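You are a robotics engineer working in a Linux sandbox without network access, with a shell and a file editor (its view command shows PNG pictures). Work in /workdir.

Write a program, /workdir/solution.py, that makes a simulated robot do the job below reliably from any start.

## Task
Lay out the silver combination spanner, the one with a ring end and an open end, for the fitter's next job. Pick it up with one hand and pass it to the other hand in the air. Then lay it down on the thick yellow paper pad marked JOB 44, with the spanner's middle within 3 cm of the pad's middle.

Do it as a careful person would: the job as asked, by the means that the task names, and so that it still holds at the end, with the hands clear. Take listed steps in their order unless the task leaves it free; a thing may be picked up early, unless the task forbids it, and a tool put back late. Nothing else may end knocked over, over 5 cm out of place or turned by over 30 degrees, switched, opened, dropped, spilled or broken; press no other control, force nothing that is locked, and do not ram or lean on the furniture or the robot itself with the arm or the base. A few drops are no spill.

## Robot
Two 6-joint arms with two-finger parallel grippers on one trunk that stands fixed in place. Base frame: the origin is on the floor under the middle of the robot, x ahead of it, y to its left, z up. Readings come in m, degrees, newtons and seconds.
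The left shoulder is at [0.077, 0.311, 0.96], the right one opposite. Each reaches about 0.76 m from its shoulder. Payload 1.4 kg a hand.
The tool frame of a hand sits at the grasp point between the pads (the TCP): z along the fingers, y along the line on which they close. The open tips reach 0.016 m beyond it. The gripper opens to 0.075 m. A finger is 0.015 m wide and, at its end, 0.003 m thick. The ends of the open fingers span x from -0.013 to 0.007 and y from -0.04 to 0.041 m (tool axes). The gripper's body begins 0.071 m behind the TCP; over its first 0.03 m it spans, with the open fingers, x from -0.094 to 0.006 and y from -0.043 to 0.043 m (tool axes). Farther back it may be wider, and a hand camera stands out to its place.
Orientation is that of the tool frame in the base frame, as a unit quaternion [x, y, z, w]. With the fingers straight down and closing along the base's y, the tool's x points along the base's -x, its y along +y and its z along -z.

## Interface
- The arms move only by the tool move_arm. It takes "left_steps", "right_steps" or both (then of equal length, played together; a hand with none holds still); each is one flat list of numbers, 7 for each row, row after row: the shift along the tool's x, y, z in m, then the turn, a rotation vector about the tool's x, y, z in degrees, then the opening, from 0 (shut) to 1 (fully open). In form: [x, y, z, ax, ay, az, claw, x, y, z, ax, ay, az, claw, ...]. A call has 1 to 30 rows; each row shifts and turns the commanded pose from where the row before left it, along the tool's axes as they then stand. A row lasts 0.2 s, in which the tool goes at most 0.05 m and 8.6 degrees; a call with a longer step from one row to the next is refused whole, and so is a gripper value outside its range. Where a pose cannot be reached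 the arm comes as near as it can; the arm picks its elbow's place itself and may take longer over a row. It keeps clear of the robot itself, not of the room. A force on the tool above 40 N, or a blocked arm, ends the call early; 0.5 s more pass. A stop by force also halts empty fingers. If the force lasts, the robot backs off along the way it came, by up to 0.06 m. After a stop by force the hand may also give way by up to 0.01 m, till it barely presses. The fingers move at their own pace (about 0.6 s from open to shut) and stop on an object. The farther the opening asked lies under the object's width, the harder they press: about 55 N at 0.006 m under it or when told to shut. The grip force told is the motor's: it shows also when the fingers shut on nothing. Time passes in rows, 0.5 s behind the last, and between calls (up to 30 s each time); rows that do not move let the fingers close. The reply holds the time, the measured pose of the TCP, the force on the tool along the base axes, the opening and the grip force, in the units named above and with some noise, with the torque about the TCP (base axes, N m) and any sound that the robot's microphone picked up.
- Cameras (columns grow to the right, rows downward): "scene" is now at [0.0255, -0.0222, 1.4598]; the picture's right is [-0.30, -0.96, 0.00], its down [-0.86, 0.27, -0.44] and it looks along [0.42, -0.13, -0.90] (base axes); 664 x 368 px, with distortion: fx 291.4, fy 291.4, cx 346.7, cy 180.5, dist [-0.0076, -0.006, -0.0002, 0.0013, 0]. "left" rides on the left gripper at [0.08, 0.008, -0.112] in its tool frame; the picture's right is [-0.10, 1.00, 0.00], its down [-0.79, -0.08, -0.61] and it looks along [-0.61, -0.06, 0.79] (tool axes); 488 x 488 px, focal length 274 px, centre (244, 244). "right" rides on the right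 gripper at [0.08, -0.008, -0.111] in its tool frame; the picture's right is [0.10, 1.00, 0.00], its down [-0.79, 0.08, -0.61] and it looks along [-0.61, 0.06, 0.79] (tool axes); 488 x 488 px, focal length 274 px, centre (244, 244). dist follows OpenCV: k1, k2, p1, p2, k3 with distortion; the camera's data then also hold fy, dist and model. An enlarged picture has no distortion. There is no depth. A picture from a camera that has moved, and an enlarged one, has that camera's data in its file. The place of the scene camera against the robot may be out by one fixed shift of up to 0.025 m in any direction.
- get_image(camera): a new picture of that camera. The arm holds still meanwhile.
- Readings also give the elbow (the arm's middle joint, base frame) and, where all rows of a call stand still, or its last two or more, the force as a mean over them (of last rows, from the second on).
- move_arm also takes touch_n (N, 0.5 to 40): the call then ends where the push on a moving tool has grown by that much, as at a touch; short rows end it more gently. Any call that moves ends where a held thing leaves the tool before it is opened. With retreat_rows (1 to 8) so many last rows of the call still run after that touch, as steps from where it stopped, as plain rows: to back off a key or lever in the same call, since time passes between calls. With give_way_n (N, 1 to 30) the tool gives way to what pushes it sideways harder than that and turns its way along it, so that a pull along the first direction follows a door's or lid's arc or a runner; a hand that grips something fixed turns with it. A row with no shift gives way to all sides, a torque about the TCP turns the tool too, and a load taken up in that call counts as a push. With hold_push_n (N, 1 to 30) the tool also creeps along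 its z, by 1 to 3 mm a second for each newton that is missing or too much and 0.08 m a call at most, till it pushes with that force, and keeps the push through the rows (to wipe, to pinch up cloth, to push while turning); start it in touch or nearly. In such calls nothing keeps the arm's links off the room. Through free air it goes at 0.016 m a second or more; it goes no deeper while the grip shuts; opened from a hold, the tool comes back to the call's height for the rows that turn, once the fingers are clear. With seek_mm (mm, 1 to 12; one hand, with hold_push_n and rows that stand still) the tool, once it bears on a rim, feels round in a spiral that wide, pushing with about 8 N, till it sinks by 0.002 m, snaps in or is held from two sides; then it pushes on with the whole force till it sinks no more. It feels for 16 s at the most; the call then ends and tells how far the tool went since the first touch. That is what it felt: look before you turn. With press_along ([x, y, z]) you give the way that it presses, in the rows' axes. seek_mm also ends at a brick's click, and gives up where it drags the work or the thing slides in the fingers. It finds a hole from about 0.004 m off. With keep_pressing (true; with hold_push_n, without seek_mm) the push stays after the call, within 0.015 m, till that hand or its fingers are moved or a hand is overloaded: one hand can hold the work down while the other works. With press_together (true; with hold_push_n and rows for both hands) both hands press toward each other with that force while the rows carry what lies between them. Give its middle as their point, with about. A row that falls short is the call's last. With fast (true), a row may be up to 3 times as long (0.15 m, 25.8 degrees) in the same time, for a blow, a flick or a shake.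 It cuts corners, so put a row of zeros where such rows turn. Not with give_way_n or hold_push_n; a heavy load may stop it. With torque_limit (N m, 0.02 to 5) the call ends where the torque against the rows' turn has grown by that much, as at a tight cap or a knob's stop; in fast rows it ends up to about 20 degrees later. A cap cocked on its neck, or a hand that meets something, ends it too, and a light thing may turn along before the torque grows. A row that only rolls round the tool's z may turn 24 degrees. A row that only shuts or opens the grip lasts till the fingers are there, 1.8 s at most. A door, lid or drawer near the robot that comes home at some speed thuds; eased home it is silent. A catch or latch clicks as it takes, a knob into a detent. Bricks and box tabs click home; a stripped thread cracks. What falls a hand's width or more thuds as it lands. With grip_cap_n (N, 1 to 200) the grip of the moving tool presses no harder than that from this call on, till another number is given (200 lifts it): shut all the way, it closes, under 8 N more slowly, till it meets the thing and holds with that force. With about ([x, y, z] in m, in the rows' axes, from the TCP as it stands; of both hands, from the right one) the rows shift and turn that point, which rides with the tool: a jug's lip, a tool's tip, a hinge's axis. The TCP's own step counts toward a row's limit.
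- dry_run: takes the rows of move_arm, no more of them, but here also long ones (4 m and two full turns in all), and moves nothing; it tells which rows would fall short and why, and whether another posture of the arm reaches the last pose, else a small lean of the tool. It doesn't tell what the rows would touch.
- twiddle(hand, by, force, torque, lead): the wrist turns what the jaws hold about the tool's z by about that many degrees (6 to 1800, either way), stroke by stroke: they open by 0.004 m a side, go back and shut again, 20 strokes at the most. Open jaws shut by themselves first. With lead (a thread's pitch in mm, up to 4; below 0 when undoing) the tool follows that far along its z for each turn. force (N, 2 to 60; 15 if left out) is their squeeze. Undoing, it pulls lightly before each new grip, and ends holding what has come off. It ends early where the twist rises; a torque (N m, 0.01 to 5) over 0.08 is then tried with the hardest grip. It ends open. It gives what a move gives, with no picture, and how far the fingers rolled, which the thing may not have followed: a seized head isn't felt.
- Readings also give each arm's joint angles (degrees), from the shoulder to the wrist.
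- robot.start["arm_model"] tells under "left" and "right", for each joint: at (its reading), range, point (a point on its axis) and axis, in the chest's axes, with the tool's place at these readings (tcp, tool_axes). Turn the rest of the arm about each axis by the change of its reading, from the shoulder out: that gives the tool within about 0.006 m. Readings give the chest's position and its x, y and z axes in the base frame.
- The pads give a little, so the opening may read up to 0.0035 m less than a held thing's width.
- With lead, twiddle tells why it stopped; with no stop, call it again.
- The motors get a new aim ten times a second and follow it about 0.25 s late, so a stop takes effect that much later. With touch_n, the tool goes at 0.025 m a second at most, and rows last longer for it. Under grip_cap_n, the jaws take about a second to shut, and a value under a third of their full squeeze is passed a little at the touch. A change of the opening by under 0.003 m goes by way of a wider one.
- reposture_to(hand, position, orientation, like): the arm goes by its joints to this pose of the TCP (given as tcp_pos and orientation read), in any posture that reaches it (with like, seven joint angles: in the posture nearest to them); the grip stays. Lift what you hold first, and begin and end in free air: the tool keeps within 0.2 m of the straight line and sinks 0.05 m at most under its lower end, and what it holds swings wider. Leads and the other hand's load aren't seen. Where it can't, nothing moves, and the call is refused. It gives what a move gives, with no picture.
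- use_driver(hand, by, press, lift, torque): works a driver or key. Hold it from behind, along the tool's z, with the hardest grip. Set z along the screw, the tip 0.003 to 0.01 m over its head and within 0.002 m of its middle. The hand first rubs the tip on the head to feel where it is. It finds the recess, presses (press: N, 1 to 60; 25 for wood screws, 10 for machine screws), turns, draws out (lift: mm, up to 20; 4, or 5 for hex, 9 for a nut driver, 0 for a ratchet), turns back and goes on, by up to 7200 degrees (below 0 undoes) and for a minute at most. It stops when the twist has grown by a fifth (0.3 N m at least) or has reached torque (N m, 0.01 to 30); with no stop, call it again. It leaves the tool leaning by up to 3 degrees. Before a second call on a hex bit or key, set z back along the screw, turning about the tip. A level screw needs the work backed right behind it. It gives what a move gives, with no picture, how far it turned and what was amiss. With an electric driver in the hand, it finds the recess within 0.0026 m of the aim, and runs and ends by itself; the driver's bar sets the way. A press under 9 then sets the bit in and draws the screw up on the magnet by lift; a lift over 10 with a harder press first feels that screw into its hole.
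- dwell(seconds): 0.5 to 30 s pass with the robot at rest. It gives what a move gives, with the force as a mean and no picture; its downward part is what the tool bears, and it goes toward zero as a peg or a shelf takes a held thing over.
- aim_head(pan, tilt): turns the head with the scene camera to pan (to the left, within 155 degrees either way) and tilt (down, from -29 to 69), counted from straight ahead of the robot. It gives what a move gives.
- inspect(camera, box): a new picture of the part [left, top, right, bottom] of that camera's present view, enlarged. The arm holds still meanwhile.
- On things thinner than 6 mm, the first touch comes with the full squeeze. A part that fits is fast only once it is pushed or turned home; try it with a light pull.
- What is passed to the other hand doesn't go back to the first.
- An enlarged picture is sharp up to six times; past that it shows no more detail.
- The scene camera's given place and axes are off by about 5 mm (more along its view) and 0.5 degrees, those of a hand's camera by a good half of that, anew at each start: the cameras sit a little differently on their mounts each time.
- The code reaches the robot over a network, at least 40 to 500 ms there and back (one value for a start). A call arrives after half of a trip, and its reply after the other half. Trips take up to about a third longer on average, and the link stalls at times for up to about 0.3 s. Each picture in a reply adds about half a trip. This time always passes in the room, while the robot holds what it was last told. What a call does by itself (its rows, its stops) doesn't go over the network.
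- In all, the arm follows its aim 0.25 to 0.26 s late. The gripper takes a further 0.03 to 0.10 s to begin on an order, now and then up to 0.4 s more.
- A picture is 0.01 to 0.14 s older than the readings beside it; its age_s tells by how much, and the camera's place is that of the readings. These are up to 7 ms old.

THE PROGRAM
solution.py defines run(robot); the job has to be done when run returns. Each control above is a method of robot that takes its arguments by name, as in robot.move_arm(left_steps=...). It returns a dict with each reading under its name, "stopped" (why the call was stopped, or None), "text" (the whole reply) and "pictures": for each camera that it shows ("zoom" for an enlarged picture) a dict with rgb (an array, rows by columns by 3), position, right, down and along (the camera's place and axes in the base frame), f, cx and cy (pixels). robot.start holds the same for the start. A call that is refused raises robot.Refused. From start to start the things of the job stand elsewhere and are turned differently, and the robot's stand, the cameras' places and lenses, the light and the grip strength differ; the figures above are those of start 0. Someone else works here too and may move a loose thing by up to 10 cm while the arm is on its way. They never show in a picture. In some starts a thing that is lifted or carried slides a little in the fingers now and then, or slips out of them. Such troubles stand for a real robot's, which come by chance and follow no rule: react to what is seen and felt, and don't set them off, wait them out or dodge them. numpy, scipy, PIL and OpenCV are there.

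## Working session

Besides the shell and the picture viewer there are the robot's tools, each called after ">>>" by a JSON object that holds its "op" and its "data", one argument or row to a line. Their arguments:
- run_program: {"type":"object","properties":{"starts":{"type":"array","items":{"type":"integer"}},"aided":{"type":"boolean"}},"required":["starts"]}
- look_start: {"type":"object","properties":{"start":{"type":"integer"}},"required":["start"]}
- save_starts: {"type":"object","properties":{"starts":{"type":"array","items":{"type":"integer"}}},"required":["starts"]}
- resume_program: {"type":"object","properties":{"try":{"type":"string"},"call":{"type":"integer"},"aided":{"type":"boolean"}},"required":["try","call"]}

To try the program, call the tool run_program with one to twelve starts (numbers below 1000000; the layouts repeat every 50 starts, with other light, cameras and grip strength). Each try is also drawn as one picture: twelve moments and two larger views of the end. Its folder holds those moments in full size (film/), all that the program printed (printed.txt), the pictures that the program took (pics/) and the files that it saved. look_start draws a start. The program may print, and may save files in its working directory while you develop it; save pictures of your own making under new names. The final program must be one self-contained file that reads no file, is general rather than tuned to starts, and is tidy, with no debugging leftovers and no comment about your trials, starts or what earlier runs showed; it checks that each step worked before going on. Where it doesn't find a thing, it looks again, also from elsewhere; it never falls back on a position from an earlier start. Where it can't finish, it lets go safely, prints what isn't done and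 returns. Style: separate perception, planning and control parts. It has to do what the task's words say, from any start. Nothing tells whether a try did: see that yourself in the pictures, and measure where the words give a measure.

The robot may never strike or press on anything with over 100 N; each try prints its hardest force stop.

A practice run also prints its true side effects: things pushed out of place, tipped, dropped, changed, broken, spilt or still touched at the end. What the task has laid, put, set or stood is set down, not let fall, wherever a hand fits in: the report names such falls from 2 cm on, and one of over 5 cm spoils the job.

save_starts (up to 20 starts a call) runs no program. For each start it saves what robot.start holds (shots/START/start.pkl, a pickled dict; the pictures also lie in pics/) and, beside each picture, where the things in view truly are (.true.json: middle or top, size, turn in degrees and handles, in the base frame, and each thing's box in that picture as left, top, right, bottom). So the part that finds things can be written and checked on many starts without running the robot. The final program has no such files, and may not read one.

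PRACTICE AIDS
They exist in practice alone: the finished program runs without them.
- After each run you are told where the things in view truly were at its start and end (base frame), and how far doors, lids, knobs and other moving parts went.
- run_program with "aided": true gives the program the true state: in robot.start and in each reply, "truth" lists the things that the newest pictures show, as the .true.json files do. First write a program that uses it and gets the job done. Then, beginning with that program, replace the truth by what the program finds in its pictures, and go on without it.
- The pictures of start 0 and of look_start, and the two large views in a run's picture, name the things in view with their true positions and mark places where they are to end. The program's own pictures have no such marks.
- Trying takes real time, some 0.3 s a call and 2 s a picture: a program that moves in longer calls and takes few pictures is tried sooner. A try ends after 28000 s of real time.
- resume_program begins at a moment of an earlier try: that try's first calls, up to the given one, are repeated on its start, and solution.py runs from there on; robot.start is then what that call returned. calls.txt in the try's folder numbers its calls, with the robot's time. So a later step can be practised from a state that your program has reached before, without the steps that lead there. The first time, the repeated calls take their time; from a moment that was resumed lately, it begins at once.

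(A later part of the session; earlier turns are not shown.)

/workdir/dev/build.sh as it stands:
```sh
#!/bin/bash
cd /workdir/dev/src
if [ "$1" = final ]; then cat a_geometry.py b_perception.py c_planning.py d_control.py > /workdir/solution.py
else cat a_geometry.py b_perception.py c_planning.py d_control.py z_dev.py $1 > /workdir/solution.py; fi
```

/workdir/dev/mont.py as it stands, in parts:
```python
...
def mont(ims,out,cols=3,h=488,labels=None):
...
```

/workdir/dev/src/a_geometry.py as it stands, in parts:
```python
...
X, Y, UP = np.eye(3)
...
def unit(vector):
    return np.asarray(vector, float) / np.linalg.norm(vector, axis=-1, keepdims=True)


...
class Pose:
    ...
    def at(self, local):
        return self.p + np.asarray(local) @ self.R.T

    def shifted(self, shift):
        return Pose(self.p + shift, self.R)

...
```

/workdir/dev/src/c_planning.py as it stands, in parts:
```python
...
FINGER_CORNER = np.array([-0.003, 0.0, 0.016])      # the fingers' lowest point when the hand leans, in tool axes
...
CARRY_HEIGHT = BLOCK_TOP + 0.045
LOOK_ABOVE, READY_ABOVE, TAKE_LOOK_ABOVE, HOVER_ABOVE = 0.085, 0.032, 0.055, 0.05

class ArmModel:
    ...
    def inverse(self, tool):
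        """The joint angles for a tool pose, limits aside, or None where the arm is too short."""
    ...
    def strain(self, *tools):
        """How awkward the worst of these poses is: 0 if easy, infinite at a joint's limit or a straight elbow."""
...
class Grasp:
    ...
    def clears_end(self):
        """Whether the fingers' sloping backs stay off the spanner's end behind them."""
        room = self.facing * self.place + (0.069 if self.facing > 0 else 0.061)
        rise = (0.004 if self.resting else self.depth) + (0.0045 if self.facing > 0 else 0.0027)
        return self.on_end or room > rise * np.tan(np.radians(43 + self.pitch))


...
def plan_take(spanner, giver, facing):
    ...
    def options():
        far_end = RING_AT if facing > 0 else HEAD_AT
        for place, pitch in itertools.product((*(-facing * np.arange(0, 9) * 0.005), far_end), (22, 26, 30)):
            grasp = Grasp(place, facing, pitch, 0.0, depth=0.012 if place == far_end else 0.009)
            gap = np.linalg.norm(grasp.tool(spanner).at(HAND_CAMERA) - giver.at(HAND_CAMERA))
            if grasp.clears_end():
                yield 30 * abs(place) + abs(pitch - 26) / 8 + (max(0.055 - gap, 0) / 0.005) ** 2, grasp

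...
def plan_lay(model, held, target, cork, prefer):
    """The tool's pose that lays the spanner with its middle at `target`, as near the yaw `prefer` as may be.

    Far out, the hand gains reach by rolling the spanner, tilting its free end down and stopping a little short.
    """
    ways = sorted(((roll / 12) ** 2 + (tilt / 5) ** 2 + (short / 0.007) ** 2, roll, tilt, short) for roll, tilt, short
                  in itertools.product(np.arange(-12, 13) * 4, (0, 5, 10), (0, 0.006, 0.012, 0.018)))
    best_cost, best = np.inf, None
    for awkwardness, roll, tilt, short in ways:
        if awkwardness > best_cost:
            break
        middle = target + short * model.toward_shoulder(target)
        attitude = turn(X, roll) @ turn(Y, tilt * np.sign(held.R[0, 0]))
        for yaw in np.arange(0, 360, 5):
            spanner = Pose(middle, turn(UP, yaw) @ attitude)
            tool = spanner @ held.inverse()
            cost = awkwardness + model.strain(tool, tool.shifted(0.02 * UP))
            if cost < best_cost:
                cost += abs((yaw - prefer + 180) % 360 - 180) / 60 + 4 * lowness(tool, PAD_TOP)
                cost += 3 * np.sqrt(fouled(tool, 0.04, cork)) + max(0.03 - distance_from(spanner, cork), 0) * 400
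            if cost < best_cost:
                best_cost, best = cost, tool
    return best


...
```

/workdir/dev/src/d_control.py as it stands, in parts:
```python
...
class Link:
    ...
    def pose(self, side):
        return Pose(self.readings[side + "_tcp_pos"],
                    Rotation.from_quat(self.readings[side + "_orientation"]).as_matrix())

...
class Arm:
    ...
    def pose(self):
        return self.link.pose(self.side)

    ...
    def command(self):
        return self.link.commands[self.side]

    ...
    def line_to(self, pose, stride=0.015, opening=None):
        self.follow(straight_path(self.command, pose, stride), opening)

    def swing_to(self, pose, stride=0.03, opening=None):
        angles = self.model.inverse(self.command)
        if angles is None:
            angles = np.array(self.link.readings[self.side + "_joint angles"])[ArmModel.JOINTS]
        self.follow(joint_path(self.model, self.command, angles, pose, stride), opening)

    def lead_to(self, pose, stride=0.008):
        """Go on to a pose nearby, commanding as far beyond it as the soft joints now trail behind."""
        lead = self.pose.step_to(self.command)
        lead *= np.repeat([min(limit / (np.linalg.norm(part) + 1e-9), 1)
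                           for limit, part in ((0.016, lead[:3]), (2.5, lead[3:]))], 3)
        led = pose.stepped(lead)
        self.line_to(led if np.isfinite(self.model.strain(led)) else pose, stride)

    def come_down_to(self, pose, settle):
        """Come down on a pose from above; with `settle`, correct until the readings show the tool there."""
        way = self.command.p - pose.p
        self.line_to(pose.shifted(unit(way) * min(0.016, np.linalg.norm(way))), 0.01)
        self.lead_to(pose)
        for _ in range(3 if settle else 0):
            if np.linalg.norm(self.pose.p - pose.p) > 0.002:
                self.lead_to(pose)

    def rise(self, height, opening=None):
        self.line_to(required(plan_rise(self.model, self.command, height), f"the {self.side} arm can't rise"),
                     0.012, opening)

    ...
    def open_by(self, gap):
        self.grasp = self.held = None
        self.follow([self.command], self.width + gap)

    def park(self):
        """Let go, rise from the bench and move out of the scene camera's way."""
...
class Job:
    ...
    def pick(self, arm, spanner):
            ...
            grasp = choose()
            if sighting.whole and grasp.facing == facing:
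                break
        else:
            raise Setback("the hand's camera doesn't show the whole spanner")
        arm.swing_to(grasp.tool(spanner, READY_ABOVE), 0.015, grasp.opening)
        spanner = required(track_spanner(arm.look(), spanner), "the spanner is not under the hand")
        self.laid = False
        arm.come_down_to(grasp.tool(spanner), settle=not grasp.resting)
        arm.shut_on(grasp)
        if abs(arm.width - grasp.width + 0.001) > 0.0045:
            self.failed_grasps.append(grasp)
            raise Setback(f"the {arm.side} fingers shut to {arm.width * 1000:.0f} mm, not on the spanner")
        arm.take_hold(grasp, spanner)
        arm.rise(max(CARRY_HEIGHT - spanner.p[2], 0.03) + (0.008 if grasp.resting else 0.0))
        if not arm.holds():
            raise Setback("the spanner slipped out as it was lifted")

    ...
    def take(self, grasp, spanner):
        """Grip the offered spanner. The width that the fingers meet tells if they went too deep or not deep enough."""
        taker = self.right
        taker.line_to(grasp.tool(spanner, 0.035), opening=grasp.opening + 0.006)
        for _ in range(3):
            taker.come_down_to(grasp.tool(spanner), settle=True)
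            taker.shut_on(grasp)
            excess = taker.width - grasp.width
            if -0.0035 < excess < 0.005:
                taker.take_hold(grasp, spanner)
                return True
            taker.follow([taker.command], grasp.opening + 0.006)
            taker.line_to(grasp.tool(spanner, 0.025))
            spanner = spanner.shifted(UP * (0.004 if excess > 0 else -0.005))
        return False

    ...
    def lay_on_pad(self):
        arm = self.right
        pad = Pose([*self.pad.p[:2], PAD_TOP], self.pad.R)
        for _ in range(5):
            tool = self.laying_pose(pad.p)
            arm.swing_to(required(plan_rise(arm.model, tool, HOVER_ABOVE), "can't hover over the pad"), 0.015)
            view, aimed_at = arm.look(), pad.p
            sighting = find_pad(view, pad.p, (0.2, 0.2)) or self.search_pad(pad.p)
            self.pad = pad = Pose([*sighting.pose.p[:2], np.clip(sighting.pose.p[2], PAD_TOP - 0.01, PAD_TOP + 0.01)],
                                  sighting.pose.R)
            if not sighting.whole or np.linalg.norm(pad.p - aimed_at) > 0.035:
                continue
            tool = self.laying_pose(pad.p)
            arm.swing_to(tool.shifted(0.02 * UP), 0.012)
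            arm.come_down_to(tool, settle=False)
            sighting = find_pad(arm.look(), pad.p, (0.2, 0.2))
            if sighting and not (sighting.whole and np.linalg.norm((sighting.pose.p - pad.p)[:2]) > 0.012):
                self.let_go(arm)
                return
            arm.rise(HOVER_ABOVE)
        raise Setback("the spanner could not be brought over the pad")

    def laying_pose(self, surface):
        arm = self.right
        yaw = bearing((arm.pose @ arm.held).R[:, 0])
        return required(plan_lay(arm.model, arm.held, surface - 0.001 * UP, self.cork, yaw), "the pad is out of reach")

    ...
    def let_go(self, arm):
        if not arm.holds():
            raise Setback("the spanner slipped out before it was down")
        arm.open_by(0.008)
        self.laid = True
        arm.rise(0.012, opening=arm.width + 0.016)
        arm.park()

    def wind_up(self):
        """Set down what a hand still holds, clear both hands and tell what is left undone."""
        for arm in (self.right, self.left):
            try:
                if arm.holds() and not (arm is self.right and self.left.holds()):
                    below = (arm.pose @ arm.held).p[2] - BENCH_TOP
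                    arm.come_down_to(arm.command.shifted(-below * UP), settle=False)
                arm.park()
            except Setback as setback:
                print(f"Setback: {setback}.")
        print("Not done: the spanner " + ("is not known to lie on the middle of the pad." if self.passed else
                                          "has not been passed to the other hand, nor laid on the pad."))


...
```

View /workdir/runs/010_start5/pics/022_right.png

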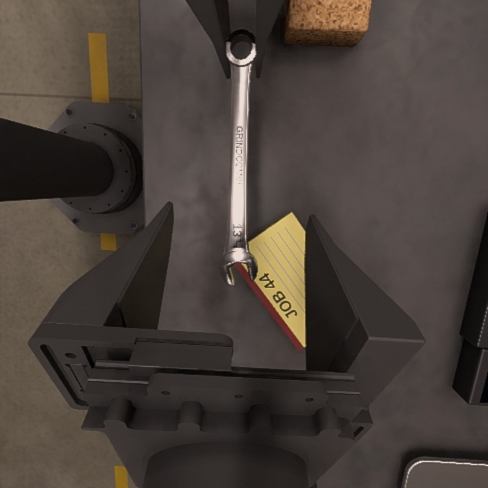

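```bash
cd /workdir/dev && python3 - <<'E'
p='src/c_planning.py'; s=open(p).read()
s=s.replace("(max(0.055 - gap, 0) / 0.005) ** 2","(max(0.044 - gap, 0) / 0.005) ** 2")
s=s.replace("depth=0.012 if place == far_end else 0.009)","depth=0.012 if place == far_end else 0.01)")
s=s.replace("rise = (0.004 if self.resting else self.depth) +","rise = (0.004 if self.resting else self.depth + 0.003) +")
s=s.replace('''    """The tool's pose that lays the spanner with its middle at `target`, as near the yaw `prefer` as may be.
''','''    """The tool's pose with the spanner's middle over `target` and the fingertips at its height; yaw near `prefer`.
''')
s=s.replace('''            tool = spanner @ held.inverse()
            cost = awkwardness + model.strain(tool, tool.shifted(0.02 * UP))
''','''            tool = spanner @ held.inverse()
            tool = tool.shifted(UP * (target[2] - tool.at(FINGER_CORNER + np.outer([1, -1], 0.008 * Y))[:, 2].min()))
            cost = awkwardness + model.strain(tool, tool.shifted(TOUCH_FROM * UP))
''')
s=s.replace("LOOK_ABOVE, READY_ABOVE, TAKE_LOOK_ABOVE, HOVER_ABOVE = 0.085, 0.032, 0.055, 0.05","LOOK_ABOVE, READY_ABOVE, TAKE_LOOK_ABOVE, HOVER_ABOVE, TOUCH_FROM = 0.085, 0.032, 0.055, 0.05, 0.023")
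open(p,'w').write(s)
p='src/d_control.py'; s=open(p).read()
a=s.index('    def come_down_to'); b=s.index('    def rise(')
s=s[:a]+'''    def settle_at(self, pose):
        """Come down to a pose in free air, and correct until the readings show the tool there."""
        way = self.command.p - pose.p
        self.line_to(pose.shifted(unit(way) * min(0.016, np.linalg.norm(way))), 0.01)
        for _ in range(4):
            self.lead_to(pose)
            if np.linalg.norm(self.pose.p - pose.p) < 0.0025:
                break

    def touch_down(self, pose):
        """Line up over a pose that lies just under a surface, then sink straight onto that surface."""
        self.swing_to(pose.shifted((TOUCH_FROM + 0.008) * UP), 0.012)
        self.lead_to(pose.shifted(TOUCH_FROM * UP))
        self.line_to(self.command.shifted((pose.p[2] - self.pose.p[2]) * UP), 0.008)

'''+s[b:]
s=s.replace('''        arm.come_down_to(grasp.tool(spanner), settle=not grasp.resting)
''','''        (arm.touch_down if grasp.resting else arm.settle_at)(grasp.tool(spanner))
''')
s=s.replace("taker.come_down_to(grasp.tool(spanner), settle=True)","taker.settle_at(grasp.tool(spanner))")
s=s.replace("(0.004 if excess > 0 else -0.005)","(0.005 if excess > 0 else -0.005)")
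s=s.replace('''            tool = self.laying_pose(pad.p)
            arm.swing_to(tool.shifted(0.02 * UP), 0.012)
            arm.come_down_to(tool, settle=False)
''','''            arm.touch_down(self.laying_pose(pad.p))
''')
s=s.replace("surface - 0.001 * UP","surface - 0.004 * UP")
s=s.replace('''        arm.open_by(0.008)
        self.laid = True
        arm.rise(0.012, opening=arm.width + 0.016)
        arm.park()
''','''        arm.open_by(0.012)
        self.laid = True
        arm.park()
''')
s=s.replace("arm.come_down_to(arm.command.shifted(-below * UP), settle=False)","arm.touch_down(arm.pose.shifted(-below * UP))")
open(p,'w').write(s)
E
python3 t5.py | tail -29; ./build.sh
```

```text
0.53 0.05 place -0.077 f1 p26 r0.0 rest0 [ 8. 57. 72. 48. 64. 98.] look [ 14.  51.  60.  63.  65. 105.] corner 0.818 rise [0.    0.    0.043] 0.5s
      offer [ 0.5   -0.12   0.835] -100 0.0 [ 26.  68.  39.  65.  65. 108.] take place 0.010 f-1 p26 r0.0 rest0 [  8.  40.  92.  40.  65. 109.] 0.044
0.53 0.1 place -0.077 f1 p26 r0.0 rest0 [ 1. 56. 72. 51. 64. 92.] look [ 8. 49. 63. 64. 64. 99.] corner 0.818 rise [0.    0.    0.043] 0.5s
      offer [ 0.53  -0.06   0.835] -90 0.0 [ 20.  58.  60.  53.  66. 112.] take place 0.010 f-1 p26 r0.0 rest0 [ 14.  54.  66.  53.  65. 105.] 0.044
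0.53 0.15 place -0.077 f1 p26 r0.0 rest0 [-5. 58. 70. 55. 64. 85.] look [ 2. 49. 63. 67. 64. 92.] corner 0.818 rise [0.    0.    0.043] 0.4s
      offer [ 0.53  -0.02   0.835] -90 0.0 [ 16.  55.  65.  53.  65. 107.] take place 0.010 f-1 p26 r0.0 rest0 [ 18.  56.  62.  53.  65. 110.] 0.044
0.58 0.05 place -0.077 f1 p26 r0.0 rest0 [ 7. 72. 42. 63. 64. 98.] look [ 13.  59.  45.  65.  66. 104.] corner 0.818 rise [0.    0.    0.043] 0.4s
      offer [ 0.52  -0.02   0.835] -90 0.0 [ 16.  52.  70.  50.  65. 108.] take place 0.010 f-1 p26 r0.0 rest0 [ 18.  53.  67.  51.  65. 110.] 0.044
0.58 0.1 place -0.077 f1 p26 r0.0 rest0 [ 1. 72. 42. 66. 64. 91.] look [ 7. 62. 38. 74. 65. 98.] corner 0.818 rise [0.    0.    0.043] 0.4s
      offer [ 0.52  -0.02   0.835] -90 0.0 [ 16.  52.  70.  50.  65. 108.] take place 0.010 f-1 p26 r0.0 rest0 [ 18.  53.  67.  51.  65. 110.] 0.044
0.58 0.15 place -0.077 f1 p26 r2.5 rest0 [-4. 70. 46. 64. 64. 85.] look [ 2. 62. 38. 76. 64. 92.] corner 0.816 rise [0.    0.    0.043] 0.3s
      offer [ 0.535 -0.02   0.835] -90 -0.0 [ 16.  54.  67.  49.  66. 107.] take place 0.010 f-1 p26 r0.0 rest0 [ 18.  57.  60.  54.  65. 110.] 0.044
0.63 0.05 place -0.077 f1 p26 r12.5 rest0 [ 7. 75. 37. 53. 66. 97.] look [ 13.  58.  49.  53.  68. 103.] corner 0.808 rise [-0.005  0.001  0.043] 0.3s
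      offer [ 0.55  -0.02   0.835] -90 -0.0 [ 16.  50.  76.  35.  68. 107.] take place 0.000 f-1 p26 r0.0 rest0 [ 18.  63.  49.  59.  65. 110.] 0.046
0.63 0.1 place -0.077 f1 p26 r12.5 rest0 [ 1. 74. 37. 55. 64. 91.] look [ 7. 61. 42. 61. 66. 98.] corner 0.808 rise [-0.005  0.001  0.043] 0.4s
      offer [ 0.55  -0.02   0.835] -90 -0.0 [ 16.  50.  76.  35.  68. 107.] take place 0.000 f-1 p26 r0.0 rest0 [ 18.  63.  49.  59.  65. 110.] 0.046
0.63 0.15 place -0.077 f1 p26 r15.0 rest0 [-4. 72. 42. 53. 63. 86.] look [ 2. 56. 53. 56. 64. 92.] corner 0.806 rise [0.    0.    0.043] 0.3s
      offer [ 0.55  -0.02   0.835] -90 -0.0 [ 16.  48.  80.  30.  69. 107.] take place 0.000 f-1 p26 r0.0 rest0 [ 18.  63.  49.  59.  65. 110.] 0.05
[0.42, -0.29] [ 0.42  -0.29   0.778] -90 -0.0 [-17.  42. 103.  42.  65.  72.] [0.   0.   0.05] 0.806 0.0s
[0.42, 0] [0.42  0.    0.778] -80 -0.0 [ 26.  47.  94.  31.  65. 108.] [0.   0.   0.05] 0.806 0.1s
[0.55, -0.15] [ 0.55  -0.15   0.778] -90 -0.0 [ 4. 63. 63. 53. 64. 94.] [0.   0.   0.05] 0.806 0.0s
[0.7, -0.29] [ 0.7  -0.29  0.78] -120 16.0 [ -7.  75.  40.  40.  72. 113.] [-0.005 -0.     0.05 ] 0.795 0.6s
[0.7, 0] [ 0.695 -0.003  0.781] -98 36.0 [ 20.  81.  34.  24.  85. 110.] [-0.005 -0.002  0.05 ] 0.787 2.2s
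[0.671, -0.022] [ 0.666 -0.024  0.78 ] -95 24.0 [ 17.  78.  37.  34.  74. 111.] [-0.005 -0.002  0.05 ] 0.789 0.8s
[0.74, -0.05] [ 0.734 -0.052  0.781] -108 40.0 [ 17.  84.  30.  22.  91. 114.] [-0.005 -0.002  0.05 ] 0.783 3.0s
[0.74, 0] [ 0.729 -0.005  0.781] -108 44.0 [ 22.  87.  26.  20.  96. 116.] [-0.009 -0.004  0.05 ] 0.779 3.9s
[0.78, -0.2] [ 0.768 -0.202  0.781] -118 40.0 [  4.  82.  33.  21.  89. 112.] [-0.005 -0.001  0.05 ] 0.783 2.8s
[0.65, 0.08] [0.645 0.077 0.781] -90 32.0 [ 27.  81.  34.  26.  80. 113.] [-0.004 -0.003  0.05 ] 0.782 1.7s
[0.4, -0.38] [ 0.4   -0.38   0.778] -90 -0.0 [-30.  47.  95.  52.  68.  57.] [0.   0.   0.05] 0.806 0.0s
```

>>> {"op": "run_program", "data": {
  "starts": [0,1,2,3,4,6],
  "aided": true
}}

```text
start 0: the program ran to its end; ended at 89 s after 39 calls; force stops 0; side effects: none; picture: runs/011_start0/film.png
truly, at the start (base frame, m): spanner middle [0.63, 0.1, 0.792], turned -90.0 degrees; job card pad middle [0.518, -0.143, 0.764], turned 175.0 degrees; sponge middle [0.55, 0.72, 0.776]; nut driver middle [0.6, 0.283, 0.775], turned -90.0 degrees
truly, at the end (base frame, m): spanner middle [0.53, -0.143, 0.77], turned -93.0 degrees; job card pad middle [0.518, -0.143, 0.764], turned 175.0 degrees; sponge middle [0.55, 0.72, 0.776]; nut driver middle [0.6, 0.283, 0.775], turned -90.0 degrees
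truly, parts that move: gauge slider slides from 0 (shut) to 98 (open) mm: 0 at the start, 0 to 0 on the way, 0 at the end
The spanner's middle lies 1.1 cm from the pad's.
Done: the spanner was passed from the left hand to the right and lies on the pad.

start 1: the program ran to its end; ended at 88 s after 40 calls; force stops 0; side effects: none; picture: runs/011_start1/film.png
truly, at the start (base frame, m): spanner middle [0.58, 0.1, 0.792], turned -90.0 degrees; job card pad middle [0.64, -0.232, 0.764], turned -108.0 degrees; sponge middle [0.5, 0.72, 0.776]; nut driver middle [0.55, 0.283, 0.775], turned -90.0 degrees; sanding block middle [0.58, 0.1, 0.775], turned -90.0 degrees; wire brush middle [0.645, 0.8, 0.78], turned -88.0 degrees
truly, at the end (base frame, m): spanner middle [0.644, -0.242, 0.771], turned -108.0 degrees; job card pad middle [0.64, -0.232, 0.764], turned -108.0 degrees; sponge middle [0.5, 0.72, 0.776]; nut driver middle [0.55, 0.283, 0.775], turned -90.0 degrees
truly, parts that move: gauge slider slides from 0 (shut) to 98 (open) mm: 0 at the start, 0 to 0 on the way, 0 at the end; bend key slides from 0 (shut) to 5 (open) mm: -0 at the start, -0 to -0 on the way, -0 at the end; parts scale tare button slides from 0 (shut) to 2 (open) mm: -0 at the start, -0 to -0 on the way, -0 at the end
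The spanner's middle lies 1.2 cm from the pad's.
Done: the spanner was passed from the left hand to the right and lies on the pad.

start 2: the program ran to its end; ended at 89 s after 38 calls; force stops 0; side effects: none; picture: runs/011_start2/film.png
truly, at the start (base frame, m): spanner middle [0.53, 0.1, 0.792], turned -90.0 degrees; job card pad middle [0.416, -0.132, 0.764], turned -100.0 degrees; nut driver middle [0.473, 0.38, 0.775], turned -90.0 degrees; sponge middle [0.45, 0.72, 0.776]; sanding block middle [0.53, 0.1, 0.775], turned -90.0 degrees
truly, at the end (base frame, m): spanner middle [0.418, -0.13, 0.771], turned -89.0 degrees; job card pad middle [0.412, -0.13, 0.764], turned -101.0 degrees; nut driver middle [0.473, 0.38, 0.775], turned -90.0 degrees; sponge middle [0.45, 0.72, 0.776]
truly, parts that move: gauge slider slides from 0 (shut) to 98 (open) mm: 0 at the start, 0 to 0 on the way, 0 at the end
The spanner's middle lies 0.6 cm from the pad's.
Done: the spanner was passed from the left hand to the right and lies on the pad.

start 3: the program ran to its end; ended at 88 s after 37 calls; force stops 0; side effects: none; picture: runs/011_start3/film.png
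truly, at the start (base frame, m): spanner middle [0.63, 0.1, 0.792], turned -90.0 degrees; job card pad middle [0.654, -0.258, 0.764], turned 13.0 degrees; sponge middle [0.55, 0.72, 0.776]; nut driver middle [0.6, 0.323, 0.775], turned -90.0 degrees; sanding block middle [0.63, 0.1, 0.775], turned -90.0 degrees
truly, at the end (base frame, m): spanner middle [0.663, -0.264, 0.77], turned -117.0 degrees; job card pad middle [0.654, -0.258, 0.764], turned 13.0 degrees; nut driver middle [0.6, 0.323, 0.775], turned -90.0 degrees; sponge middle [0.55, 0.72, 0.776]
truly, parts that move: gauge slider slides from 0 (shut) to 98 (open) mm: 0 at the start, 0 to 0 on the way, 0 at the end; bend key slides from 0 (shut) to 5 (open) mm: -0 at the start, -0 to -0 on the way, -0 at the end; control switch turns from -45 (shut) to 45 (open) degrees: 45 at the start, 45 to 45 on the way, 45 at the end
The spanner's middle lies 0.9 cm from the pad's.
Done: the spanner was passed from the left hand to the right and lies on the pad.

start 4: the program ran to its end; ended at 141 s after 69 calls; force stops 0; side effects: none; picture: runs/011_start4/film.png
truly, at the start (base frame, m): spanner middle [0.58, 0.1, 0.792], turned -90.0 degrees; job card pad middle [0.671, -0.022, 0.764], turned 90.0 degrees; sanding block middle [0.58, 0.1, 0.775], turned -90.0 degrees; nut driver middle [0.55, 0.445, 0.775], turned -90.0 degrees
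truly, at the end (base frame, m): spanner middle [0.68, -0.031, 0.771], turned -94.0 degrees; job card pad middle [0.665, -0.034, 0.764], turned 92.0 degrees; nut driver middle [0.55, 0.445, 0.775], turned -90.0 degrees; sponge middle [0.5, 0.72, 0.776]
truly, parts that move: gauge slider slides from 0 (shut) to 98 (open) mm: 0 at the start, 0 to 0 on the way, 0 at the end; other half of the number four blank turns from 0 (shut) to 90 (open) degrees: -0 at the start, -0 to -0 on the way, -0 at the end; other half of the number five blank turns from 0 (shut) to 90 (open) degrees: -0 at the start, -0 to -0 on the way, -0 at the end
Setback: the spanner could not be brought over the pad.
The spanner's middle lies 1.4 cm from the pad's.
Done: the spanner was passed from the left hand to the right and lies on the pad.

start 6: the program ran to its end; ended at 106 s after 42 calls; force stops 0; side effects: none; picture: runs/011_start6/film.png
truly, at the start (base frame, m): spanner middle [0.63, 0.1, 0.792], turned -90.0 degrees; job card pad middle [0.592, -0.086, 0.764], turned 152.0 degrees; nut driver middle [0.507, 0.38, 0.775], turned -90.0 degrees; sanding block middle [0.63, 0.1, 0.775], turned -90.0 degrees
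truly, at the end (base frame, m): spanner middle [0.647, -0.135, 0.77], turned -104.0 degrees; job card pad middle [0.637, -0.133, 0.764], turned 152.0 degrees; nut driver middle [0.507, 0.38, 0.775], turned -90.0 degrees; sponge middle [0.55, 0.72, 0.776]
truly, parts that move: gauge slider slides from 0 (shut) to 98 (open) mm: 0 at the start, 0 to 0 on the way, 0 at the end; parts scale tare button slides from 0 (shut) to 2 (open) mm: -0 at the start, -0 to -0 on the way, -0 at the end
The spanner's middle lies 0.9 cm from the pad's.
Done: the spanner was passed from the left hand to the right and lies on the pad.
```

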